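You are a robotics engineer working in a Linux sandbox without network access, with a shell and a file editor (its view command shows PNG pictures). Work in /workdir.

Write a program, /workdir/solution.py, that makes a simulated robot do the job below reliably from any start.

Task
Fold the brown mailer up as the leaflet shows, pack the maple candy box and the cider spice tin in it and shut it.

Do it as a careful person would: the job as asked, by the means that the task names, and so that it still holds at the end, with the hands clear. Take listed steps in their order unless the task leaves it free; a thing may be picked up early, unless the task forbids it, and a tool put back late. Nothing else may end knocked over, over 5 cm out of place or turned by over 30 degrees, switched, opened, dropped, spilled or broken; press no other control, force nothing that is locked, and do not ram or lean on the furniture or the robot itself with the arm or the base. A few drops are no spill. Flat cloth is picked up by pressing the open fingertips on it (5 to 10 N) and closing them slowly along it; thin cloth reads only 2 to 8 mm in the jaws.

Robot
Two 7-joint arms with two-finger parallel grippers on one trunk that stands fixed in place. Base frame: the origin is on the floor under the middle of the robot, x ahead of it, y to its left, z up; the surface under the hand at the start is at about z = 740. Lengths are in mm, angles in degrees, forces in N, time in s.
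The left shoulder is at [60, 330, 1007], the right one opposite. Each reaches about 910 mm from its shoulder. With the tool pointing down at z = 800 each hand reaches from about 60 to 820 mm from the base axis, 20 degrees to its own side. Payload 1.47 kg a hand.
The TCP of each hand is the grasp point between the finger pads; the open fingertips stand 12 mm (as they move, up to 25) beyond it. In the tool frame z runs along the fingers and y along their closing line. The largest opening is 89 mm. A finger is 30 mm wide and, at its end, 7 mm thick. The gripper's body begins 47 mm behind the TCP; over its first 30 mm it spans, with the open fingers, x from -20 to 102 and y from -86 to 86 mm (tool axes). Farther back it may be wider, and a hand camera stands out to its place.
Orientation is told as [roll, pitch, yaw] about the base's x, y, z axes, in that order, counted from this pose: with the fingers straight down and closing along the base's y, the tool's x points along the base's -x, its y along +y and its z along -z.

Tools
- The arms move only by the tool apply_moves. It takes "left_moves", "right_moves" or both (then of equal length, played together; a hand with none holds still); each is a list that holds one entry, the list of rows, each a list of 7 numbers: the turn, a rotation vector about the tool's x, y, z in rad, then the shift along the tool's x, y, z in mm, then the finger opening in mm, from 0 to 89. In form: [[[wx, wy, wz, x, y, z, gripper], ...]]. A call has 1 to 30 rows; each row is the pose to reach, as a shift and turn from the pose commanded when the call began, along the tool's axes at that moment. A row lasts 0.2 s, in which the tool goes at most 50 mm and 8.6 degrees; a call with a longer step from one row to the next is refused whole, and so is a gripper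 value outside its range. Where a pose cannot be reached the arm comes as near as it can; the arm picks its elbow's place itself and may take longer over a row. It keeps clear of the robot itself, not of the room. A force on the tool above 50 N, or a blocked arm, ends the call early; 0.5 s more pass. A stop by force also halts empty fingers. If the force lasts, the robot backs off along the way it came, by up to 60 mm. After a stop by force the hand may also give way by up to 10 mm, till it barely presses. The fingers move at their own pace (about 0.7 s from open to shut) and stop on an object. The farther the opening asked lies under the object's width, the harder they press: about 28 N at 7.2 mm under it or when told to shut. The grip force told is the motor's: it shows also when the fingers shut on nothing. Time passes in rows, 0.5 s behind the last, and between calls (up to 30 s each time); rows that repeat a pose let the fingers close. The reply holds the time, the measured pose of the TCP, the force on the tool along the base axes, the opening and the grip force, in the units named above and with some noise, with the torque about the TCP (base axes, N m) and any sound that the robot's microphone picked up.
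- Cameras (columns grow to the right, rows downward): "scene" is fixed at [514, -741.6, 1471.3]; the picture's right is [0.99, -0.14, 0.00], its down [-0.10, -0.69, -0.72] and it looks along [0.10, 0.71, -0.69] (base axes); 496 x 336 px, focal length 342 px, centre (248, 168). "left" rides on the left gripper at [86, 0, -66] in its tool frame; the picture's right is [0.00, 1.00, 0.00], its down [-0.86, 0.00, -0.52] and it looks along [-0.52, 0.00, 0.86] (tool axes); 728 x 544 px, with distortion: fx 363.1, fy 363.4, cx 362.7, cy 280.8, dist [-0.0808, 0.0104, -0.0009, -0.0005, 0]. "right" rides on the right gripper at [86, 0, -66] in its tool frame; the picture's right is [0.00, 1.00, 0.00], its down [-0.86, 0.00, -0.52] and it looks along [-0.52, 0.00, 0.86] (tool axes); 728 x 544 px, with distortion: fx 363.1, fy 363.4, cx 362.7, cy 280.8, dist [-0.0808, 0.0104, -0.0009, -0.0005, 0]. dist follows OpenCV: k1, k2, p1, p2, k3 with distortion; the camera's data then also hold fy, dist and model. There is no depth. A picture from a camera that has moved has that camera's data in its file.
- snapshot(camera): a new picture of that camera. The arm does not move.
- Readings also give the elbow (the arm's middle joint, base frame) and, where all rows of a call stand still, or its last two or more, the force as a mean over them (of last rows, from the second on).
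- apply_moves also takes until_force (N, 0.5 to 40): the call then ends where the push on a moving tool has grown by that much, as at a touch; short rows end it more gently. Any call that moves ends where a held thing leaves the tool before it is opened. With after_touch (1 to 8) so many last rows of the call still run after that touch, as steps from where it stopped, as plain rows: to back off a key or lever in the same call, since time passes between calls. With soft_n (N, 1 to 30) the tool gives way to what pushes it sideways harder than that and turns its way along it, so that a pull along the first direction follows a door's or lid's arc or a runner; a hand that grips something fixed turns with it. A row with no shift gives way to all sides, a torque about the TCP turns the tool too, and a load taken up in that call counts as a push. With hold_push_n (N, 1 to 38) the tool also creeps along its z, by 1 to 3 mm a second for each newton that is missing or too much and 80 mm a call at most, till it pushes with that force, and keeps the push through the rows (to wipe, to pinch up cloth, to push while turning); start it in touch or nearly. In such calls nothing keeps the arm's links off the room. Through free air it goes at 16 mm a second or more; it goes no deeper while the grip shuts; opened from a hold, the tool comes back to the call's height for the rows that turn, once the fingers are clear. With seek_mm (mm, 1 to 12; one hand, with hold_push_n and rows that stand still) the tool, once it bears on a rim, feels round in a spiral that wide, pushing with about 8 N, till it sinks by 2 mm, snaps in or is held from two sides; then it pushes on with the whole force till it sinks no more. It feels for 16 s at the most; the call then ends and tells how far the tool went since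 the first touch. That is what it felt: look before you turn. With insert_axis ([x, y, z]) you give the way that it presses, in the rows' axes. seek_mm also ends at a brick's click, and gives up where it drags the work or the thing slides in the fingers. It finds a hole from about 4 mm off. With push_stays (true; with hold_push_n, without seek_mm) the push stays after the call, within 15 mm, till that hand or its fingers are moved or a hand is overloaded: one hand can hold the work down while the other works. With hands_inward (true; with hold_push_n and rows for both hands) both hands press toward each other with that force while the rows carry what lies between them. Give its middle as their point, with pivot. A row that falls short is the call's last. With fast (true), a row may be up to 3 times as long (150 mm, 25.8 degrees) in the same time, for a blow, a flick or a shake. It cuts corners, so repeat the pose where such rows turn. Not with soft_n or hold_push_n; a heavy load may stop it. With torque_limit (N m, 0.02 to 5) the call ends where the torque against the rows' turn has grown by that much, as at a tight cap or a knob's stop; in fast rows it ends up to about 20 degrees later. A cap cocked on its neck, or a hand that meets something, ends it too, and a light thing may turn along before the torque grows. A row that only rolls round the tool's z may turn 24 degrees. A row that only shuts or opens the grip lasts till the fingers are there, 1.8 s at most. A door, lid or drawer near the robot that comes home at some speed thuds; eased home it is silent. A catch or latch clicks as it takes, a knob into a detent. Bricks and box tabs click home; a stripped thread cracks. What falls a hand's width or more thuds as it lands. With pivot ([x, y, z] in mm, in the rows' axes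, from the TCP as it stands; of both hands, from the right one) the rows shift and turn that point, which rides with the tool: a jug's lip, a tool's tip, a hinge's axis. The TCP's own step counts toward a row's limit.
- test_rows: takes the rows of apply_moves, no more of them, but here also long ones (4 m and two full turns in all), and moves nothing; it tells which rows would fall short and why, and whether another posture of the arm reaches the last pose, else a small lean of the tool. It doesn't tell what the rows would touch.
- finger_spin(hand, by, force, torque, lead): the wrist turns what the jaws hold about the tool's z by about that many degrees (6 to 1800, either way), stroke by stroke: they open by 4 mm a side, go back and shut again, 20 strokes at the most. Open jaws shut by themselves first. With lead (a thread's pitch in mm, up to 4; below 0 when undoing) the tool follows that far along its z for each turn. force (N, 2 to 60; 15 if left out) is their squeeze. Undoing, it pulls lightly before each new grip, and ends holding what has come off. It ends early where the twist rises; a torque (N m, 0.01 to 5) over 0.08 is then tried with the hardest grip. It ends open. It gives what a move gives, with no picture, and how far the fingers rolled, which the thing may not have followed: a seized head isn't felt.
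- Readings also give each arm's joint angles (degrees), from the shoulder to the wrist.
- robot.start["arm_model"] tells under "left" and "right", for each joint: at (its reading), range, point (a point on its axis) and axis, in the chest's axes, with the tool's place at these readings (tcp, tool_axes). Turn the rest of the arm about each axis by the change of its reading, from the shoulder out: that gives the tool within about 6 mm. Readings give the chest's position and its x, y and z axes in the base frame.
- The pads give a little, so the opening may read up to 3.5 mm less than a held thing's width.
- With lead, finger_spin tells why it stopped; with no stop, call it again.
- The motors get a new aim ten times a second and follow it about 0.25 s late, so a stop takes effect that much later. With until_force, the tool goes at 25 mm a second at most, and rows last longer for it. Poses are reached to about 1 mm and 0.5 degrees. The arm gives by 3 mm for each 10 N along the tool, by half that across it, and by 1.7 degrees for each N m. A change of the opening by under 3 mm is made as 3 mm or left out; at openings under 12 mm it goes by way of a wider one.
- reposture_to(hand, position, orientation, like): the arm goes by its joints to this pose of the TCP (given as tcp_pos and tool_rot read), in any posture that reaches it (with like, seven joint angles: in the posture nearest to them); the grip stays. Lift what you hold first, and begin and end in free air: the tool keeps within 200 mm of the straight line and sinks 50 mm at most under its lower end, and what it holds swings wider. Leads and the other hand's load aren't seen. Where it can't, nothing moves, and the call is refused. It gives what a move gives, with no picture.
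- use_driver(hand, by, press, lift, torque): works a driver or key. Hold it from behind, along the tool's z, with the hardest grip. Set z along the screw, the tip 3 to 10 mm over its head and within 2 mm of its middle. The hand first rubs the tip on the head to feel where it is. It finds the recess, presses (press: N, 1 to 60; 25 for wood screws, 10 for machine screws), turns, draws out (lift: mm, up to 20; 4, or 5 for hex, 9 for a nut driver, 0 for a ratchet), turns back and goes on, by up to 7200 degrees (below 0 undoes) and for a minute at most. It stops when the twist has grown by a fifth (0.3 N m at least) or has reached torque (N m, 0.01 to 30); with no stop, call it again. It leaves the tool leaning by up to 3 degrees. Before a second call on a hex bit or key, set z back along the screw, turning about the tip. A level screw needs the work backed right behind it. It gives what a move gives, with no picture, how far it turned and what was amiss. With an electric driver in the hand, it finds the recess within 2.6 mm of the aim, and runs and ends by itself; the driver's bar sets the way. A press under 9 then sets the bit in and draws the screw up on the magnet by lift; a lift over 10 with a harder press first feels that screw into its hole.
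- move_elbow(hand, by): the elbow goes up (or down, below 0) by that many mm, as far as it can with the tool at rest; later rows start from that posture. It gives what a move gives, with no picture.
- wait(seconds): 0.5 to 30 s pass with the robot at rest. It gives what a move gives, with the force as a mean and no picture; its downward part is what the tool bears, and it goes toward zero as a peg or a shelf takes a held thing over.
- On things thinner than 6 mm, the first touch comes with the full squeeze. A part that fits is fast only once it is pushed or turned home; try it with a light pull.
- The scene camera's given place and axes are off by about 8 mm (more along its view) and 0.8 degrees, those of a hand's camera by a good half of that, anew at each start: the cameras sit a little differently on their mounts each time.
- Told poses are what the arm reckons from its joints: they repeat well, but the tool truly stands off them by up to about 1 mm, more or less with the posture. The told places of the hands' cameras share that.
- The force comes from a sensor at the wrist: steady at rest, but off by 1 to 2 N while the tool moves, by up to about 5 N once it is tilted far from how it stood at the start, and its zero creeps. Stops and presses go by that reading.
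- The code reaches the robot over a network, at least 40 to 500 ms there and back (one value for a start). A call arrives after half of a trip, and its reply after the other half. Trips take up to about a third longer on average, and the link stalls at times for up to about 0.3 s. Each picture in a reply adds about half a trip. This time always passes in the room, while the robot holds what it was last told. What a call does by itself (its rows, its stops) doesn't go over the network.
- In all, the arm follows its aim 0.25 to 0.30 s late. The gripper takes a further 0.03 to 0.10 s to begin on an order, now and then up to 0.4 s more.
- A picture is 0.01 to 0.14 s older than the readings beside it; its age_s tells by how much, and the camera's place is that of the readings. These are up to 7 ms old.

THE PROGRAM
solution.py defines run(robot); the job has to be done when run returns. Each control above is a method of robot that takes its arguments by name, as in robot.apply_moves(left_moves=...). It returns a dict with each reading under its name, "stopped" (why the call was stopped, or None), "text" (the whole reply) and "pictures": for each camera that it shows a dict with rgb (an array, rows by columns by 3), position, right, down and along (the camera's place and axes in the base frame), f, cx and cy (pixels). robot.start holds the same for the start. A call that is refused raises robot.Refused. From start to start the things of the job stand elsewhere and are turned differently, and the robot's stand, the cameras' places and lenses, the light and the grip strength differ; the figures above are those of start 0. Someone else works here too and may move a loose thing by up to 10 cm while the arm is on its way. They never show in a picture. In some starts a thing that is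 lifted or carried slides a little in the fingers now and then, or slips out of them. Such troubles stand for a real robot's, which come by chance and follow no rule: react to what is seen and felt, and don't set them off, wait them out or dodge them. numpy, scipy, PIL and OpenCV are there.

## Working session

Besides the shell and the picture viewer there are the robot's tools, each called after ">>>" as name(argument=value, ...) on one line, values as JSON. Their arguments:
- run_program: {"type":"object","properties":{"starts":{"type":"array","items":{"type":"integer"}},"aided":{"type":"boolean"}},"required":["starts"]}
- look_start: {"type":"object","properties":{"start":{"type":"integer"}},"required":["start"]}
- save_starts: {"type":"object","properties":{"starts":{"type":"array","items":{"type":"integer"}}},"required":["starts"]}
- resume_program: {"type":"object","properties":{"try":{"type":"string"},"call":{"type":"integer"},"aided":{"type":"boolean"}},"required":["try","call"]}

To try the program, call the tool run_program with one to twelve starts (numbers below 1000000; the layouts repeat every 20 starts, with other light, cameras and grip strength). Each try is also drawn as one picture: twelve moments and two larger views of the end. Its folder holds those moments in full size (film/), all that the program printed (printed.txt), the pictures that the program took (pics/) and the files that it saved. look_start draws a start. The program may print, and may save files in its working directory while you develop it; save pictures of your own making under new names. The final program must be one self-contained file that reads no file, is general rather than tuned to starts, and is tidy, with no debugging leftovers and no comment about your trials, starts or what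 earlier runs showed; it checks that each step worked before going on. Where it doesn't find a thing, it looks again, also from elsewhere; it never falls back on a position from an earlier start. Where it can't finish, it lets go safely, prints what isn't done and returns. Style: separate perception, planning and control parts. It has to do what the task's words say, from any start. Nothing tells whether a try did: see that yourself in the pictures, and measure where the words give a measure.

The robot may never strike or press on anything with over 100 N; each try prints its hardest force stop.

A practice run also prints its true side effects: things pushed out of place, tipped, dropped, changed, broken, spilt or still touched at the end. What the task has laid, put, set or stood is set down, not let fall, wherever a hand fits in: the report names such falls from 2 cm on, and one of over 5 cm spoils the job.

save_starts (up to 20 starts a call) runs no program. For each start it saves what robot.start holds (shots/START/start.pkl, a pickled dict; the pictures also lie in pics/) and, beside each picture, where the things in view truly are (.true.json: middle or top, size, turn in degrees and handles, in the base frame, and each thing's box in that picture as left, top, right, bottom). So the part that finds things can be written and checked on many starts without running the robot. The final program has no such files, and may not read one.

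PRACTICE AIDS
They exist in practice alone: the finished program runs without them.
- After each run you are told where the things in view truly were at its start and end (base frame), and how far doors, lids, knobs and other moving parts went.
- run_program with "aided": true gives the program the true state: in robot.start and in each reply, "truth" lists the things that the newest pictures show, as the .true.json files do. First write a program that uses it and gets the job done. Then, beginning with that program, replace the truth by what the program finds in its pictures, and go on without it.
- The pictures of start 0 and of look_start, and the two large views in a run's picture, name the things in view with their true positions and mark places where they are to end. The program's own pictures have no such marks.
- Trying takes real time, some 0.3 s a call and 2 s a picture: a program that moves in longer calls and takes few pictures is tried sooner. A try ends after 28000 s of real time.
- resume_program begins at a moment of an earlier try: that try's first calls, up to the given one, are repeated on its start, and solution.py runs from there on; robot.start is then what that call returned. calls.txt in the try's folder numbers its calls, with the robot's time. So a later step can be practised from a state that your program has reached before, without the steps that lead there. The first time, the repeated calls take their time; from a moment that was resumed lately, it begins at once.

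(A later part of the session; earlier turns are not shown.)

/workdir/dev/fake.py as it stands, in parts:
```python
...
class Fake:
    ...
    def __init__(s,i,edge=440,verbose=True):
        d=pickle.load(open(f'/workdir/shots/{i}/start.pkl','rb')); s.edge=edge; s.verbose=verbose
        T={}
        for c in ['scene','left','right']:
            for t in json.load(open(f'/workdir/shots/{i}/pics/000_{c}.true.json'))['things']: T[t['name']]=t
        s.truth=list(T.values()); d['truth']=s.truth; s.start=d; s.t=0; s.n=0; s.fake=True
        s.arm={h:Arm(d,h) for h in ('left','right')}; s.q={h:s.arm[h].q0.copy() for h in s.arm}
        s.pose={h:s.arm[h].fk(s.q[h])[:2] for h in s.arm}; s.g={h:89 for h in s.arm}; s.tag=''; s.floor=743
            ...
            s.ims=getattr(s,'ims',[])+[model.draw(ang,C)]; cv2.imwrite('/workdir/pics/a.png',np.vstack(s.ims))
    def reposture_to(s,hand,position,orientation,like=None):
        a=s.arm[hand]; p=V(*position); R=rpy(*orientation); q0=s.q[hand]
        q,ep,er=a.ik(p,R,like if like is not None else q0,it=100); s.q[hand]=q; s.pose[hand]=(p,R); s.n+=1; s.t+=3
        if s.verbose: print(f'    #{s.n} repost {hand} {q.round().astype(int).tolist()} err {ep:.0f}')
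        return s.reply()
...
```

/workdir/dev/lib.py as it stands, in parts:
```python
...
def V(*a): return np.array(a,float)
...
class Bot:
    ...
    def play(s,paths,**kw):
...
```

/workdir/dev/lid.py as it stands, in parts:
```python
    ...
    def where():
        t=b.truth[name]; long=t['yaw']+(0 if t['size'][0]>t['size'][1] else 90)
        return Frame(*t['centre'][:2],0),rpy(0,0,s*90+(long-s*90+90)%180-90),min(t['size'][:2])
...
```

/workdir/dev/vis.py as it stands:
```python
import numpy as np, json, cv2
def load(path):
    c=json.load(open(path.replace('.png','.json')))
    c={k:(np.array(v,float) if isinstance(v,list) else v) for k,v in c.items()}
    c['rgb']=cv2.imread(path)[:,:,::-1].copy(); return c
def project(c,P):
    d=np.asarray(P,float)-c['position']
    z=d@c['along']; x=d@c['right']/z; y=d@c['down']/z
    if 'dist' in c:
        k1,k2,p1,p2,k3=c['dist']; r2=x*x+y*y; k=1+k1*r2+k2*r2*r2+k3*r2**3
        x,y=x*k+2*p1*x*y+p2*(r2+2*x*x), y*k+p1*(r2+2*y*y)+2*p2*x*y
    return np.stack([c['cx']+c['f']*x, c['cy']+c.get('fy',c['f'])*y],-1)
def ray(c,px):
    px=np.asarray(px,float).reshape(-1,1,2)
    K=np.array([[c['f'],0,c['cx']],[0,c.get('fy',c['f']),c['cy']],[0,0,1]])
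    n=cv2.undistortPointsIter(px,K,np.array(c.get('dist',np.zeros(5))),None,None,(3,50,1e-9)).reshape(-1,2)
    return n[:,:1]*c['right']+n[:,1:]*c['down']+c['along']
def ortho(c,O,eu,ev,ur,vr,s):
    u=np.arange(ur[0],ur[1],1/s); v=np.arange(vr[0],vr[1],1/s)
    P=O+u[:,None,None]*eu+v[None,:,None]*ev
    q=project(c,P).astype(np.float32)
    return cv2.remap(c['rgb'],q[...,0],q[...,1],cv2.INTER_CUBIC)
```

```bash
mkdir -p /workdir/src; cd /workdir/src; cat > a_geometry.py <<'E'
"""Fold a one-piece card mailer, pack a candy box and a spice tin in it and shut it.

The flat blank is slid to the table's front edge, so that fingers can get under its panels. One hand then pins
the mailer while the other folds. Card springs back, so each crease is bent well past its angle and held there.

Parts: geometry (frames, the mailer's panels), perception (the hand cameras), planning (waypoints, no side
effects), control (the arms) and the job (the steps with their checks).

The mailer's frame has u toward its lid, v to its left and w up from the table top. Units: mm, degrees, N, s.
"""
import math
from collections import namedtuple

import cv2
import numpy as np
from scipy.spatial.transform import Rotation

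# ======================================================================================================================
# Geometry
# ======================================================================================================================

X, Y, Z = np.eye(3)
HANDS = ("left", "right")
SIDE = {"left": 1, "right": -1}
OTHER = {"left": "right", "right": "left"}
TOOL_DOWN = np.diag([-1.0, 1.0, -1.0])
NOMINAL_TABLE_Z = 740.0


class Trouble(Exception):
    """A step did not go as planned."""


def vec(*values):
    return np.array(values, float)


def sind(angle):
    return math.sin(math.radians(angle))


def cosd(angle):
    return math.cos(math.radians(angle))


def turn(axis, angle):
    """The rotation matrix about a unit axis."""
    x, y, z = axis
    cross = np.array([[0.0, -z, y], [z, 0.0, -x], [-y, x, 0.0]])
    return np.eye(3) + sind(angle) * cross + (1 - cosd(angle)) * cross @ cross


def turn_between(first, second):
    """The rotation vector (rad) from one orientation to another, in the first one's axes."""
    return Rotation.from_matrix(first.T @ second).as_rotvec()


def wrap(angle, period=360.0):
    return (angle + period / 2) % period - period / 2


class Frame:
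    """An upright frame on the table top."""

    def __init__(self, x, y, z, yaw):
        self.origin, self.yaw, self.axes = vec(x, y, z), float(yaw), turn(Z, yaw)

    def to_base(self, points):
        return self.origin + np.asarray(points, float) @ self.axes.T

    def to_local(self, points):
        return (np.asarray(points, float) - self.origin) @ self.axes

    def moved(self, du, dv, dyaw=0.0):
        return Frame(*self.to_base((du, dv, 0)), self.yaw + dyaw)

    def blend(self, other, share):
        return Frame(*(self.origin + share * (other.origin - self.origin)), self.yaw + share * (other.yaw - self.yaw))

    def near(self, other, distance, angle):
        return np.linalg.norm((self.origin - other.origin)[:2]) <= distance and abs(self.yaw - other.yaw) <= angle


CARD = 3.0
HALF_DEPTH, HALF_WIDTH, WALL, WALL_TOP, LID = 54.0, 98.0, 59.0, 7.0, 104.0
EAR_HINGE, EAR_END, STRIP_EDGE, WING_HINGE = 95.0, 145.0, 55.5, 87.5
LID_HINGE_W = WALL + CARD / 2
RIM_W = WALL + CARD

Panel = namedtuple("Panel", "parent hinge axis outline")


def make_panels():
    """The panels of the flat blank: convex outlines in (u, v), each hinged on its parent."""
    def both_sides(half):
        return half + [(u, -v) for u, v in reversed(half)]

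    panels = {
        "floor": (None, (0, 0), (0, 1), both_sides([(-54, 98), (54, 98)])),
        "front": ("floor", (-54, 0), (0, 1), both_sides([(-113, 95), (-54, 95)])),
        "back": ("floor", (54, 0), (0, -1), both_sides([(54, 95), (113, 95)])),
        "lid": ("back", (113, 0), (0, -1), both_sides([(113, 87.5), (217, 87.5)])),
        "flap": ("lid", (217, 0), (0, -1), both_sides([(217, 82.5), (252, 82.5), (264, 76), (270, 63)])),
    }
    ear = [(57, 95), (57, 145), (95, 145), (110, 119), (111, 95)]
    for hand, s in SIDE.items():
        for name, parent, hinge, outline in (
                ("front ear", "front", 95, [(-u, v) for u, v in ear]),
                ("back ear", "back", 95, ear),
                ("outer", "floor", 98, [(-55.5, 98), (55.5, 98), (55.5, 157), (-55.5, 157)]),
                ("top", f"{hand} outer", 157, [(-53, 157), (53, 157), (53, 164), (-53, 164)]),
                ("inner", f"{hand} top", 164, [(-51.5, 164), (51.5, 164), (48.3, 221.5), (-48.3, 221.5)]),
                ("wing", "lid", 87.5, [(115, 87.5), (211, 87.5), (197, 130), (152, 131), (130, 112)])):
            panels[f"{hand} {name}"] = (parent, (0, s * hinge), (s, 0), [(u, s * v) for u, v in outline])
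    for name, (parent, hinge, axis, outline) in panels.items():
        outline = np.array(outline, float)
        if cv2.contourArea(outline.astype(np.float32), oriented=True) < 0:
            outline = outline[::-1]
        panels[name] = Panel(parent, vec(*hinge, CARD / 2), vec(*axis, 0), outline)
    return panels


PANELS = make_panels()


def panel_poses(angles):
    """Each panel's (rotation, shift) from the flat blank to the mailer's frame, at these fold angles."""
    poses = {}
    for name, panel in PANELS.items():
        rotation, shift = poses.get(panel.parent, (np.eye(3), np.zeros(3)))
        fold = turn(panel.axis, angles.get(name, 0.0))
        poses[name] = (rotation @ fold, shift + rotation @ (panel.hinge - fold @ panel.hinge))
    return poses


Item = namedtuple("Item", "name length width height")
CANDY = Item("maple candy box", 110.0, 55.0, 16.0)
TIN = Item("cider spice tin", 85.0, 52.0, 16.0)
E
cat > b_perception.py <<'E'


# ======================================================================================================================
# Perception
# ======================================================================================================================

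class View:
    """A picture with its camera model. The mount is the camera's own error: a shift and a turn in its axes."""

    def __init__(self, camera, picture, mount=np.zeros(6)):
        self.camera, self.picture = camera, picture
        self.focal = vec(picture["f"], picture.get("fy", picture["f"]))
        self.centre = vec(picture["cx"], picture["cy"])
        self.dist = np.array(picture.get("dist", np.zeros(5)), float)
        self.rgb = cv2.GaussianBlur(np.asarray(picture["rgb"], np.float32), (0, 0), 0.8)
        self.set_mount(mount)

        red, green, blue = np.moveaxis(cv2.GaussianBlur(self.rgb, (0, 0), 1.0) + 4, 2, 0)
        warmth, yellowness = np.log(red / green), np.log(green / blue)
        greenish = (warmth < -0.06) & (green > blue) & (green > 60)
        cast = np.median(warmth[greenish]) + 0.19 if greenish.mean() > 0.02 else 0.0
        dark = (np.maximum(red, green) < 62) & (np.abs(warmth - cast) < 0.3) & (yellowness < 0.3) | (red + green < 60)
        self.gripper = cv2.dilate(cv2.morphologyEx(dark.astype(np.uint8), cv2.MORPH_OPEN, np.ones((9, 9))),
                                  np.ones((7, 7))) > 0
        self.green = (warmth < cast - 0.05) & ~self.gripper
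        self.card = (np.abs(warmth - cast - 0.18) < 0.13) & (yellowness > 0.14) & ~self.gripper
        self.red = (warmth > cast + 0.5) & (yellowness < 0.25) & (red > 70)
        self.white = (np.minimum(red, blue) > 150) & (yellowness < 0.2 + cast / 2) & (np.abs(warmth - cast / 2) < 0.13)

    def set_mount(self, mount):
        told = np.column_stack([self.picture[key] for key in ("right", "down", "along")])
        self.position = np.asarray(self.picture["position"], float) + told @ mount[:3]
        self.axes = told @ Rotation.from_rotvec(np.radians(mount[3:])).as_matrix()

    def project(self, points):
        """Pixels of points in the base frame; those out of the lens's field come out far off the picture."""
        local = (points - self.position) @ self.axes
        depth = np.maximum(local[..., 2], 1e-3)
        x, y = local[..., 0] / depth, local[..., 1] / depth
        r2 = np.minimum(x * x + y * y, 3.0)
        k1, k2, p1, p2, k3 = self.dist
        scale = 1 + r2 * (k1 + r2 * (k2 + r2 * k3))
        bent = np.stack([x * scale + 2 * p1 * x * y + p2 * (r2 + 2 * x * x),
                         y * scale + 2 * p2 * x * y + p1 * (r2 + 2 * y * y)], -1)
        return np.where(r2[..., None] < 3.0, self.centre + self.focal * bent, -1e4)

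    def sample(self, image, pixels, outside=0.0):
        pixels = np.asarray(pixels, np.float32)
        return cv2.remap(image.astype(np.float32, copy=False), pixels[..., 0], pixels[..., 1], cv2.INTER_LINEAR,
                         borderValue=outside)

    def share(self, mask, points):
        """The share of the points that fall on the mask, among those that are in sight; None if few are."""
        pixels = self.project(points)[None]
        seen = self.sample(self.gripper, pixels, outside=1.0) < 0.5
        return float(self.sample(mask, pixels)[seen].mean()) if seen.mean() > 0.15 else None


class Plan:
    """A level raster over the work area: rows run along x, columns along y."""

    def __init__(self, z, step, x_range=(280, 940), y_range=(-700, 700)):
        self.step, self.corner = step, vec(x_range[0], y_range[0])
        x, y = np.meshgrid(np.arange(*x_range, step), np.arange(*y_range, step), indexing="ij")
        self.points = np.stack([x, y, np.full(x.shape, z)], -1)

    def place(self, row, column):
        return self.corner + self.step * vec(row, column)


def locate_blank(views, table_z):
    """The rough frame of the flat blank by its outline on the green top, or None."""
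    plan = Plan(table_z + CARD, 4.0)
    evidence = sum(view.sample(view.card * 1.0 - view.green, view.project(plan.points)) for view in views)
    evidence = cv2.copyMakeBorder(np.clip(evidence, -1, 1), 80, 80, 80, 80, cv2.BORDER_CONSTANT, value=0)
    best = (0.0, None)
    for yaw in range(-70, 71, 2):
        shape = np.zeros((161, 161), np.uint8)
        for panel in PANELS.values():
            corners = panel.outline @ turn(Z, yaw)[:2, :2].T / plan.step + 80
            cv2.fillConvexPoly(shape, np.round(corners[:, ::-1] * 16).astype(np.int32), 1, shift=4)
        ring = cv2.dilate(shape, np.ones((9, 9))) - shape
        template = (shape / shape.sum() - ring / ring.sum()).astype(np.float32) / 2
        _, score, _, (column, row) = cv2.minMaxLoc(cv2.matchTemplate(evidence, template, cv2.TM_CCORR))
        if score > best[0]:
            best = (score, Frame(*plan.place(row, column), table_z, yaw))
    return best[1] if best[0] > 0.55 else None


def locate_table_edge(views, table_z):
    """A frame on the table's front edge with u pointing onto the table, or None. A wooden rim borders the green."""
    rim = 4.5
    plan = Plan(table_z, 1.0, (280, 640), (-450, 450))
    found = []
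    for view in views:
        pixels = view.project(plan.points[:, ::5])
        rgb = view.sample(view.rgb, pixels)
        green = view.sample(view.green, pixels) > 0.5
        wood = rgb[..., 0] > 1.3 * rgb[..., 1] + 2
        for column in range(green.shape[1]):
            solid = np.flatnonzero(np.convolve(green[:, column], np.ones(25), "valid") == 25)
            if len(solid) and solid[0] > 5 and wood[solid[0] - 4:solid[0], column].any():
                found.append(plan.place(solid[0] - 0.5, 5 * column))
    if len(found) < 30:
        return None
    x, y = np.array(found).T
    offset, slope = np.median(x), 0.0
    for band in (25, 8, 3):
        close = np.abs(x - offset - slope * y) < band
        if close.sum() < 25:
            return None
        slope, offset = np.polyfit(y[close], x[close], 1)
    return Frame(offset - rim, 0.0, table_z, -math.degrees(math.atan(slope)))


def locate_item(view, item, table_z):
    """The frame of an item lying on the table (u along its length) by its white top or label, or None."""
    plan = Plan(table_z + item.height, 1.5)
    pixels = view.project(plan.points)
    white, red, green = (view.sample(mask, pixels) > 0.5 for mask in (view.white, view.red, view.green))
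    bright = cv2.morphologyEx((white | red).astype(np.uint8), cv2.MORPH_CLOSE, np.ones((5, 5)))
    label = (item.length, item.width) if item is CANDY else (0.9 * item.length, 0.8 * item.width)
    for contour in cv2.findContours(bright, cv2.RETR_EXTERNAL, cv2.CHAIN_APPROX_NONE)[0]:
        (column, row), sides, angle = cv2.minAreaRect(contour)
        size = np.sort(sides)[::-1] * plan.step
        if not (np.all(size > vec(*label) - 9) and np.all(size < vec(*label) + 20)):
            continue
        blob = cv2.drawContours(np.zeros_like(bright), [contour], 0, 1, -1)
        ring = cv2.dilate(blob, np.ones((21, 21))) > cv2.dilate(blob, np.ones((5, 5)))
        reddish = red[blob > 0].mean()
        if green[ring].mean() < 0.4 or white[blob > 0].mean() < 0.4 or (reddish > 0.08) != (item is CANDY):
            continue
        if item is TIN:
            m = cv2.moments(blob, True)
            heading = math.degrees(math.atan2(2 * m["mu11"], m["mu20"] - m["mu02"])) / 2
        else:
            heading = angle if sides[0] > sides[1] else angle + 90
        return Frame(*plan.place(row, column), table_z, 90 - heading)
    return None


def make_edge_samples(spacing=5.0):
    """Points along the panels' borders: the panel's number, the point, and the way out of the panel there."""
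    numbers, points, outward = [], [], []
    for number, panel in enumerate(PANELS.values()):
        for start, end in zip(panel.outline, np.roll(panel.outline, -1, 0)):
            length = np.linalg.norm(end - start)
            count = int(length // spacing) - 1
            for share in (np.arange(count) + 1) / (count + 1):
                numbers.append(number)
                points.append((*(start + share * (end - start)), CARD / 2))
                outward.append(((end - start)[1] / length, (start - end)[0] / length, 0))
    return np.array(numbers), np.array(points), np.array(outward)


EDGE_PANEL, EDGE_POINT, EDGE_OUTWARD = make_edge_samples()


class Shape:
    """The mailer at a place with its fold angles."""

    def __init__(self, frame, angles):
        self.frame, self.angles = frame, dict(angles)
        poses = panel_poses(angles).values()
        self.rotations = np.array([frame.axes @ rotation for rotation, _ in poses])
        self.shifts = np.array([frame.to_base(shift) for _, shift in poses])

    def changed(self, step, free):
        """The shape after a step in u, v, yaw and the free angles."""
        folded = {name: self.angles.get(name, 0.0) + change for name, change in zip(free, step[3:])}
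        return Shape(self.frame.moved(*step[:3]), {**self.angles, **folded})

    def place(self, numbers, points):
        return np.einsum("nij,nj->ni", self.rotations[numbers], points) + self.shifts[numbers]

    def first_hit(self, eye, targets, skip):
        """Where the rays from the eye through the targets first meet a panel: the distance and its number, or -1."""
        rays = (targets - eye) / np.linalg.norm(targets - eye, axis=1)[:, None]
        nearest, hit = np.full(len(rays), np.inf), np.full(len(rays), -1)
        for number, panel in enumerate(PANELS.values()):
            origin, local = (eye - self.shifts[number]) @ self.rotations[number], rays @ self.rotations[number]
            distance = (CARD / 2 - origin[2]) / np.where(np.abs(local[:, 2]) < 1e-6, 1e-6, local[:, 2])
            sides = np.roll(panel.outline, -1, 0) - panel.outline
            reach = (origin[:2] + distance[:, None] * local[:, :2])[:, None] - panel.outline
            inside = ((sides[:, 0] * reach[..., 1] - sides[:, 1] * reach[..., 0])
                      > -1.5 * np.linalg.norm(sides, axis=1)).all(1)
            closer = inside & (distance > 0) & (distance < nearest) & (skip != number)
            nearest[closer], hit[closer] = distance[closer], number
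        return nearest, hit


class Outline:
    """The edges of a shape that a view should show, each with the picture's edges found along its normal."""

    def __init__(self, view, shape, table_edge, reach):
        self.view, self.reach = view, reach
        middle = shape.place(EDGE_PANEL, EDGE_POINT)
        normals = shape.rotations[EDGE_PANEL][:, :, 2]
        outward = np.einsum("nij,nj->ni", shape.rotations[EDGE_PANEL], EDGE_OUTWARD)
        sight = middle - view.position
        distance = np.linalg.norm(sight, axis=1)
        across = np.cross(sight, np.cross(normals, outward))
        across /= np.linalg.norm(across, axis=1)[:, None] + 1e-9
        across *= np.where((across * outward).sum(1) < 0, -1, 1)[:, None]
        faces = np.sign((across * normals).sum(1))
        points = EDGE_POINT + faces[:, None] * Z * CARD / 2
        rims = shape.place(EDGE_PANEL, points)

        front, _ = shape.first_hit(view.position, rims, EDGE_PANEL)
        beyond, behind = shape.first_hit(view.position, rims + 4 * across, EDGE_PANEL)
        level = np.abs((shape.rotations[behind][:, :, 2] * normals).sum(1)) > 0.9
        hidden = (front < distance - 6) | (behind >= 0) & ((beyond < distance + 12) & level | (beyond < distance))
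        ground = view.position + sight * ((table_edge.origin[2] - view.position[2])
                                          / np.minimum(sight[:, 2], -1e-3))[:, None]
        on_green = (behind < 0) & (table_edge.to_local(ground)[:, 0] > 10)

        pixels = view.project(rims)
        along = view.project(rims + np.cross(normals, outward)) - pixels
        along /= np.linalg.norm(along, axis=1)[:, None] + 1e-9
        normal = along[:, ::-1] * (1, -1)
        normal *= np.sign(((view.project(rims + across) - pixels) * normal).sum(1))[:, None]
        keep = ~hidden & (view.sample(view.gripper, pixels[None], outside=1.0)[0] < 0.01)

        self.numbers, self.points, self.on_green = EDGE_PANEL[keep], points[keep], on_green[keep]
        self.pixels, self.normal = pixels[keep], normal[keep]
        self.offsets, self.strengths = self.find_edges(along[keep]) if keep.any() else (np.zeros((0, 6)),) * 2

    def find_edges(self, along):
        """The six clearest edges on each normal: their offsets in pixels and their strengths from 0 to 1."""
        view, steps = self.view, np.arange(-self.reach - 2, self.reach + 3.0)
        lines = self.pixels[:, None] + steps[None, :, None] * self.normal[:, None]
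        rgb = np.mean([view.sample(view.rgb, lines + k * along[:, None]) for k in (-2, 0, 2)], 0) + 4
        blocked = view.sample(view.gripper, lines, outside=1.0) > 0.01
        level = (rgb[:, 2:] + rgb[:, :-2]).mean(2) / 2
        slope = (rgb[:, 2:] - rgb[:, :-2]) / level[..., None] / 2
        greening, shading = (slope[..., 1] - slope[..., 0]) / 0.05, slope.mean(2) / 0.04
        response = np.where(self.on_green[:, None], np.maximum(greening, 0), np.hypot(greening, shading))
        response[blocked[:, 2:] | blocked[:, :-2]] = 0
        before, peak, after = response[:, :-2], response[:, 1:-1], response[:, 2:]
        offsets = steps[2:-2] + np.clip((after - before) / (2 * (2 * peak - before - after) + 1e-9), -0.5, 0.5)
        strengths = np.where((peak > before) & (peak >= after), peak ** 3 / (peak ** 3 + 0.4), 0)
        strengths *= np.where(self.on_green, 1.0, 0.6)[:, None]
        best = np.argsort(-strengths, axis=1)[:, :6]
        return np.take_along_axis(offsets, best, 1), np.take_along_axis(strengths, best, 1)

    def drift(self, shape):
        """How far each edge point of another shape lies from this outline's, along the normal."""
        return ((self.view.project(shape.place(self.numbers, self.points)) - self.pixels) * self.normal).sum(1)


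def align_edges(slopes, offsets, strengths, prior, spread, search):
    """The step of the parameters that lays the model's edges on the picture's, and each edge point's support.

    An edge point moves by slopes @ step. The step is expected at prior, give or take spread. With search, the
    best of many random steps are polished; else only the zero step is.
    """
    def match(step, width):
        weights = strengths * np.exp(-0.5 * ((offsets - (slopes @ step)[:, None]) / width) ** 2)
        best = weights.argmax(1)[:, None]
        return np.take_along_axis(offsets, best, 1)[:, 0], np.take_along_axis(weights, best, 1)[:, 0]

    def merit(step, width):
        return match(step, width)[1].sum() - 2 * (((step - prior) / spread) ** 2).sum()

    def polish(step):
        for width in (4, 3, 2.2, 1.6, 1.2, 1.2):
            targets, weights = match(step, width)
            weighted = slopes.T * weights / (2 + width) ** 2
            step = np.linalg.solve(weighted @ slopes + np.diag(spread ** -2.0),
                                   weighted @ targets + prior / spread ** 2)
        return step

    def scan(step):
        for k in range(3, len(step)):
            trials = [step + np.eye(len(step))[k] * spread[k] * t for t in np.linspace(-2, 2, 21)]
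            step = max(trials, key=lambda trial: merit(trial, 2.0))
        return step

    starts = [np.zeros(len(spread))]
    if search:
        trials = np.zeros((600, len(spread)))
        trials[:, :3] = prior[:3] + np.random.default_rng(0).normal(size=(600, 3)) * spread[:3]
        starts += sorted(trials, key=lambda trial: -merit(trial, 3.0))[:8]
        starts = [scan(polish(scan(start))) for start in starts]
    step = max((polish(start) for start in starts), key=lambda trial: merit(trial, 1.5))
    return step, match(step, 2.0)[1]


Fit = namedtuple("Fit", "shape quality support")


def fit_mailer(views, guess, table_edge, play, slack=(8.0, 8.0, 3.0)):
    """Fit the mailer's place, and the angles named in play (each with its likely error), to the views' edges.

    The result's quality, and its support for each panel in sight, are the shares of edge points that were found.
    """
    free, spread = list(play), vec(*slack, *play.values())
    shape, total = guess, np.zeros(len(spread))
    for reach, search in ((36, True), (20, True), (8, False)):
        outlines = [Outline(view, shape, table_edge, reach) for view in views]
        numbers = np.concatenate([outline.numbers for outline in outlines])
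        if len(numbers) < 30:
            return Fit(guess, 0.0, {})
        nudged = [shape.changed(step, free) for step in 0.1 * np.eye(len(spread))]
        slopes = np.vstack([np.column_stack([outline.drift(s) / 0.1 for s in nudged]) for outline in outlines])
        step, weights = align_edges(slopes, np.vstack([outline.offsets for outline in outlines]),
                                    np.vstack([outline.strengths for outline in outlines]), -total, spread, search)
        shape, total = shape.changed(step, free), total + step
    found = weights > 0.2
    support = {name: found[numbers == k].mean() for k, name in enumerate(PANELS) if (numbers == k).sum() >= 5}
    return Fit(shape, found.mean(), support)


def calibrate(views, guess, table_edge):
    """Find the flat blank and the errors of both hand cameras' mounts together, from views with different yaws."""
    spread = vec(20, 20, 6, *([3.0] * 3 + [0.35] * 3) * 2)
    shape, total = Shape(guess, {}), np.zeros(len(spread))

    def mount(values, camera):
        return values[3:].reshape(2, 6)[HANDS.index(camera)]

    def drift(outline, step):
        outline.view.set_mount(mount(total + step, outline.view.camera))
        return outline.drift(shape.changed(step[:3], []))

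    for width in (12, 6, 3, 1.5, 1.5):
        for view in views:
            view.set_mount(mount(total, view.camera))
        outlines = [Outline(view, shape, table_edge, int(2.5 * width) + 3) for view in views]
        slopes = np.vstack([np.column_stack([drift(outline, step) / 0.05 for step in 0.05 * np.eye(len(spread))])
                            for outline in outlines])
        offsets = np.vstack([outline.offsets for outline in outlines])
        strengths = np.vstack([outline.strengths * outline.on_green[:, None] for outline in outlines])
        step = np.zeros(len(spread))
        for _ in range(5):
            weights = strengths * np.exp(-0.5 * ((offsets - (slopes @ step)[:, None]) / width) ** 2)
            targets = (weights * offsets).sum(1) / (weights.sum(1) + 1e-9)
            weighted = slopes.T * weights.max(1) / (1 + width) ** 2
            step = np.linalg.solve(weighted @ slopes + np.diag(spread ** -2.0),
                                   weighted @ targets - total / spread ** 2)
        shape, total = shape.changed(step[:3], []), total + step
    for view in views:
        view.set_mount(mount(total, view.camera))
    quality = (weights.max(1) > 0.3).sum() / max(1, sum(outline.on_green.sum() for outline in outlines))
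    return shape.frame, {hand: mount(total, hand) for hand in HANDS}, quality
E
cat > /workdir/dev/P.py <<'E'
import json,glob,os,pickle,time
exec(open('/workdir/src/a_geometry.py').read()+open('/workdir/src/b_perception.py').read())
np.set_printoptions(precision=1,suppress=True,linewidth=200)
def load(path,mount=np.zeros(6)):
    c=json.load(open(path.replace('.png','.json')))
    c={k:(np.array(v,float) if isinstance(v,list) else v) for k,v in c.items()}
    c['rgb']=cv2.imread(path)[:,:,::-1].copy(); return View(path[:-4].split('_')[-1],c,mount)
def truth0(i):
    T={}
    for c in ['scene','left','right']:
        for t in json.load(open(f'/workdir/shots/{i}/pics/000_{c}.true.json'))['things']: T[t['name']]=t
    return T
def fs(F): return 'None' if F is None else '(%.1f %.1f %.1f)'%(*F.origin[:2],F.yaw)
def draw(view,shape,edge,sc=1):
    im=np.ascontiguousarray(view.picture['rgb'][:,:,::-1]); im=cv2.resize(im,None,fx=sc,fy=sc,interpolation=cv2.INTER_CUBIC)
    o=Outline(view,shape,edge,6); w=(o.strengths*np.exp(-.5*(o.offsets/2)**2)).max(1) if len(o.pixels) else []
    for p,g,k in zip(o.pixels,o.on_green,w):
        cv2.circle(im,tuple(np.round((p+.5)*sc*16-8).astype(int).tolist()),16,((255,0,0) if g else (255,255,0)) if k>.2 else (0,0,255),-1,cv2.LINE_AA,4)
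    return im
E
cd /workdir; cat > /tmp/t1.py <<'E'
import sys; sys.path.insert(0,'/workdir/dev')
from P import *
for i in range(20):
    T=truth0(i); vs=[load(f'shots/{i}/pics/000_{c}.png') for c in HANDS]; t0=time.time()
    F=locate_blank(vs,740); E=locate_table_edge(vs,740); m=T['brown mailer']
    s=f"{i} E{fs(E)}"
    if F:
        G,mt,q=calibrate(vs,F,E or Frame(400,0,740,0)); s+=f" d{vec(*F.origin[:2],F.yaw)-vec(*m['centre'][:2],m['yaw']+90)} cal{vec(*G.origin[:2],G.yaw)-vec(*m['centre'][:2],m['yaw']+90)} q{q:.2f}"
    for it in (CANDY,TIN):
        t=T[it.name]
        for v in vs:
            I=locate_item(v,it,740); s+=' '+(it.name[0]+('-' if I is None else str(vec(*(I.origin[:2]-t['centre'][:2]),wrap(I.yaw-t['yaw'],180)).round().astype(int))))
    print(s,'%.1fs'%(time.time()-t0))
E
python3 /tmp/t1.py
```

```text
0 E(444.7 0.0 -0.6) d[ 4. -7. -1.] cal[ 1.6 -5.8 -0.6] q0.91 m[ 6 -8 -1] m- c[-2 -4 -1] c[-2 -4 -1] 0.5s
1 E(437.1 0.0 -0.6) d[-1.  1. -1.] cal[-4.1 -0.3 -0.8] q0.92 m[-2 -2 -1] m- c[-6  0 -1] c[-5  0  0] 0.4s
2 E(389.1 0.0 -0.1) d[ 1.  2. -1.] cal[-2.4  0.3 -0.2] q0.88 m[-4 -2  0] m- c- c[-2  1  0] 0.4s
3 E(390.7 0.0 0.7) d[ 0. -4.  0.] cal[-0.1  0.2  0.5] q0.91 m[-2 -2 -1] m- c- c[1 2 0] 0.4s
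4 ENone d[ 0. -4.  0.] cal[-3.6 -5.6  0. ] q0.83 m- m- c- c[-4 -4 -1] 0.4s
5 E(438.5 0.0 0.5) d[1. 1. 1.] cal[-3.1  0.6  0.3] q0.90 m[-2  0 -1] m- c- c[-4  2  0] 0.4s
6 E(439.2 0.0 0.1) d[-6.  4.  0.] cal[-0.5  2.7  0.7] q0.93 m[-2  1  0] m- c- c[1 5 0] 0.4s
7 E(390.9 0.0 -0.4) d[-1. -5. -1.] cal[ 0.6 -1.7 -0.1] q0.88 m[ 0 -3  0] m- c- c[1 0 1] 0.4s
8 E(390.1 0.0 0.1) d[-2. -1.  0.] cal[2.5 1.6 0.4] q0.94 m[3 0 0] m- c- c[3 3 0] 0.4s
9 E(445.1 0.0 -0.1) d[ 6. -7.  0.] cal[ 2.  -2.3 -0.3] q0.93 m[ 4 -3 -1] m- c- c[0 0 0] 0.4s
10 E(438.2 0.0 0.6) d[-4.  2.  0.] cal[-3.4  1.8 -0.2] q0.92 m[-5  0  0] m- c- c[-2  2  0] 0.4s
11 E(389.4 0.0 0.0) d[-9. -2.  1.] cal[ 1.7 -1.7  0.6] q0.93 m[ 0 -3 -1] m- c- c[ 3 -1  1] 0.4s
12 E(395.1 0.0 0.8) d[2. 3. 0.] cal[3.6 4.1 0.3] q0.92 m[4 4 0] m- c- c[4 6 0] 0.4s
13 E(391.6 0.0 1.1) d[4. 1. 1.] cal[-1.6  0.9  0.4] q0.90 m[-5  1  1] m[-5 -1  1] c- c[2 2 1] 0.4s
14 E(445.9 0.0 0.4) d[1. 0. 0.] cal[ 5.4  0.5 -0.4] q0.94 m[ 5 -1  0] m- c- c[ 7 -6  0] 0.4s
15 E(437.8 0.0 0.6) d[-2. -6.  1.] cal[-4.4 -2.6  0.1] q0.91 m[-7 -7  0] m- c[ 11 835 -43] c[-2 -2  1] 0.4s
16 E(443.0 0.0 0.1) d[-1. -1. -1.] cal[ 3.1 -1.3  0.4] q0.94 m[ 3 -4  0] m- c[ 3  0 -1] c- 0.4s
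17 E(443.1 0.0 -0.7) d[3. 4. 1.] cal[-10.6  -0.6   0.3] q0.87 m[ 8  3 -2] m- c- c[-8 -1  1] 0.4s
18 E(439.3 0.0 -0.4) d[2. 3. 0.] cal[-4.3  3.6 -0.1] q0.88 m[-5  4  0] m- c- c[-4  5  0] 0.4s
19 E(390.8 0.0 -0.7) d[-7.  3.  1.] cal[-0.8  0.6  0.3] q0.89 m[-1 -1  1] m- c- c[-1  3  0] 0.4s
```

```bash
cd /workdir; cat > /tmp/t2.py <<'E'
import sys; sys.path.insert(0,'/workdir/dev')
from P import *
def masks(v):
    m=np.zeros_like(v.picture['rgb'])+60
    for k,c in (('green',(0,140,0)),('card',(60,140,200)),('red',(0,0,255)),('white',(255,255,255)),('gripper',(0,0,0))): m[getattr(v,k)]=c
    return np.vstack([v.picture['rgb'][:,:,::-1],m])
if __name__=='__main__':
    ims=[cv2.resize(masks(load(p)),None,fx=.6,fy=.6,interpolation=cv2.INTER_AREA) for p in sys.argv[1:]]
    cv2.imwrite('pics/a.png',np.hstack(ims))
E
python3 /tmp/t2.py shots/4/pics/000_right.png shots/15/pics/000_left.png runs/031_start0/pics/252_right.png
```

```text
(no output)
```

View /workdir/pics/a.png

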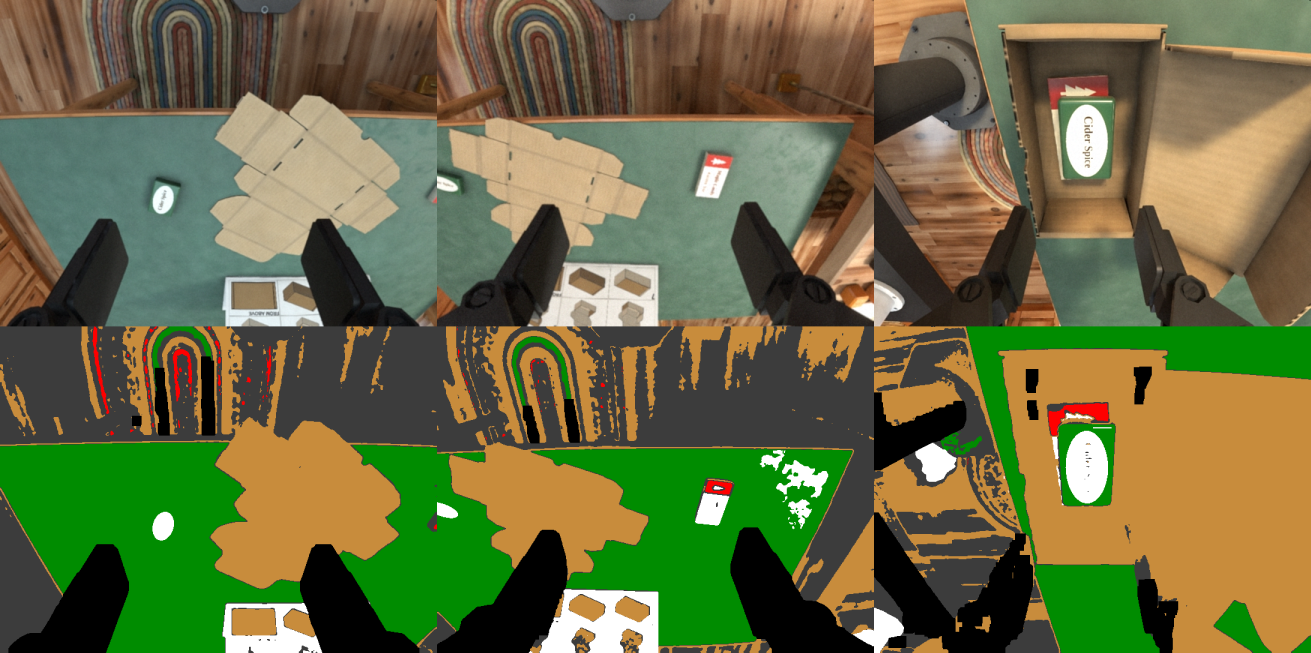

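```bash
cd /workdir; python3 - <<'E'
s=open('src/b_perception.py').read()
a=s.index("        greenish = (warmth"); b=s.index("    def set_mount")
s=s[:a]+'''        greenish = (warmth < -0.06) & (green > blue) & (green > 60)
        if greenish.mean() > 0.02:
            cast, light = np.median(warmth[greenish]) + 0.19, np.median(green[greenish])
        else:
            cast, light = 0.0, 130.0
        dark = (np.maximum(red, green) < 0.52 * light) & (np.abs(warmth - cast - 0.1) < 0.2) & (yellowness < 0.3)
        dark = cv2.morphologyEx((dark | (red + green < 60)).astype(np.uint8), cv2.MORPH_OPEN, np.ones((9, 9)))
        self.gripper = cv2.dilate(dark, np.ones((7, 7))) > 0
        self.green = (warmth < cast - 0.05) & ~self.gripper
        self.card = (np.abs(warmth - cast - 0.18) < 0.13) & (yellowness > 0.14) & ~self.gripper
        self.red = (warmth > cast + 0.5) & (yellowness < 0.25) & (red > 70)
        self.white = ((np.minimum(red, blue) > min(1.25 * light, 190)) & (yellowness < 0.2 + cast / 2)
                      & (np.abs(warmth - cast / 2) < 0.13))

'''+s[b:]
s=s.replace('''        green = view.sample(view.green, pixels) > 0.5
        wood = rgb[..., 0] > 1.3 * rgb[..., 1] + 2
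        for column in range(green.shape[1]):
            solid = np.flatnonzero(np.convolve(green[:, column], np.ones(25), "valid") == 25)
            if len(solid) and solid[0] > 5 and wood[solid[0] - 4:solid[0], column].any():
                found.append(plan.place(solid[0] - 0.5, 5 * column))
''','''        green = (view.sample(view.green, pixels) > 0.5).astype(np.uint8)
        green = cv2.morphologyEx(green, cv2.MORPH_OPEN, np.ones((15, 7)))
        wood = rgb[..., 0] > 1.18 * rgb[..., 1] + 2
        for column, row in enumerate(green.argmax(0)):
            if row > 5 and wood[row - 4:row, column].any():
                found.append(plan.place(row - 0.5, 5 * column))
''')
s=s.replace('''        reddish = red[blob > 0].mean()
        if green[ring].mean() < 0.4 or white[blob > 0].mean() < 0.4 or (reddish > 0.08) != (item is CANDY):
            continue
''','''        if green[ring].mean() < 0.4 or white[blob > 0].mean() < 0.4:
            continue
        if np.median(brightness[ring]) > 0.7 * np.median(brightness[white & (blob > 0)]):
            continue
        if (red[blob > 0].mean() > 0.08) != (item is CANDY):
            continue
''')
s=s.replace("    bright = cv2.morphologyEx((white | red)","    brightness = view.sample(view.rgb[..., 0], pixels)\n    bright = cv2.morphologyEx((white | red)")
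open('src/b_perception.py','w').write(s)
E
python3 /tmp/t1.py | sed 's/ d\[.*q0/ q0/' 
python3 - <<'E'
import sys; sys.path.insert(0,'/workdir/dev')
from lib import *
import vis,cv2
c=vis.load('shots/2/pics/000_scene.png')
im=vis.ortho(c,V(0,0,740),X,Y,(-100,500),(-500,500),0.6)[:,:,::-1].copy()
for x in range(-100,500,50): cv2.putText(im,str(x),(0,int((x+100)*.6)+4),0,.35,(255,255,255))
cv2.imwrite('pics/a.png',np.hstack([im,cv2.resize(c['rgb'][:,:,::-1],(531,360))]))
E
```

```text
0 E(445.0 0.0 -0.7) q0.91 m[ 5 -8  0] m- c[-2 -4  0] c[-2 -5  0] 0.4s
1 E(437.4 0.0 -0.6) q0.92 m[-2 -2 -1] m- c[-6  0 -1] c[-5  0  0] 0.4s
2 E(389.5 0.0 -0.1) q0.88 m[-4 -2  0] m- c- c[-2  1  0] 0.4s
3 E(386.5 0.0 -0.3) q0.91 m[-2 -2 -1] m- c- c[1 2 0] 0.4s
4 E(441.7 0.0 -0.3) q0.93 m- m- c- c[-4 -4 -1] 0.3s
5 E(438.6 0.0 0.5) q0.90 m[-3  0 -1] m- c- c[-4  2  0] 0.4s
6 E(439.4 0.0 0.0) q0.93 m[-2  1  0] m- c- c[1 5 0] 0.3s
7 E(391.2 0.0 -0.4) q0.88 m[ 0 -3  0] m- c- c[1 0 1] 0.3s
8 E(390.8 0.0 -0.0) q0.93 m[3 0 0] m- c- c[3 3 0] 0.4s
9 E(445.0 0.0 -0.1) q0.93 m[ 4 -4 -1] m- c- c[-1  0  0] 0.4s
10 E(438.4 0.0 0.6) q0.92 m[-5  0  0] m- c- c[-2  2  0] 0.4s
11 E(389.6 0.0 0.1) q0.93 m[ 0 -4  0] m- c- c[ 2 -1  0] 0.4s
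12 E(395.6 0.0 0.8) q0.92 m[4 4 0] m- c- c[4 6 0] 0.3s
13 E(392.1 0.0 1.1) q0.90 m[-5  1  1] m[-4  0  1] c- c[1 2 1] 0.3s
14 E(446.0 0.0 0.4) q0.94 m[ 5 -1  0] m- c- c[ 7 -5 -1] 0.4s
15 E(437.7 0.0 0.6) q0.91 m[-8 -7  0] m- c- c[-1 -2  0] 0.4s
16 E(443.2 0.0 0.1) q0.94 m[ 3 -4  0] m- c[ 3  0 -1] c- 0.4s
17 E(443.4 0.0 -0.7) q0.87 m[ 9  1 -1] m- c- c[-8  0  0] 0.4s
18 E(439.9 0.0 -0.4) q0.89 m[-5  4  0] m- c- c[-4  5  0] 0.4s
19 E(390.7 0.0 -0.7) q0.89 m[-1 -2  0] m- c- c[-1  3 -1] 0.4s
```

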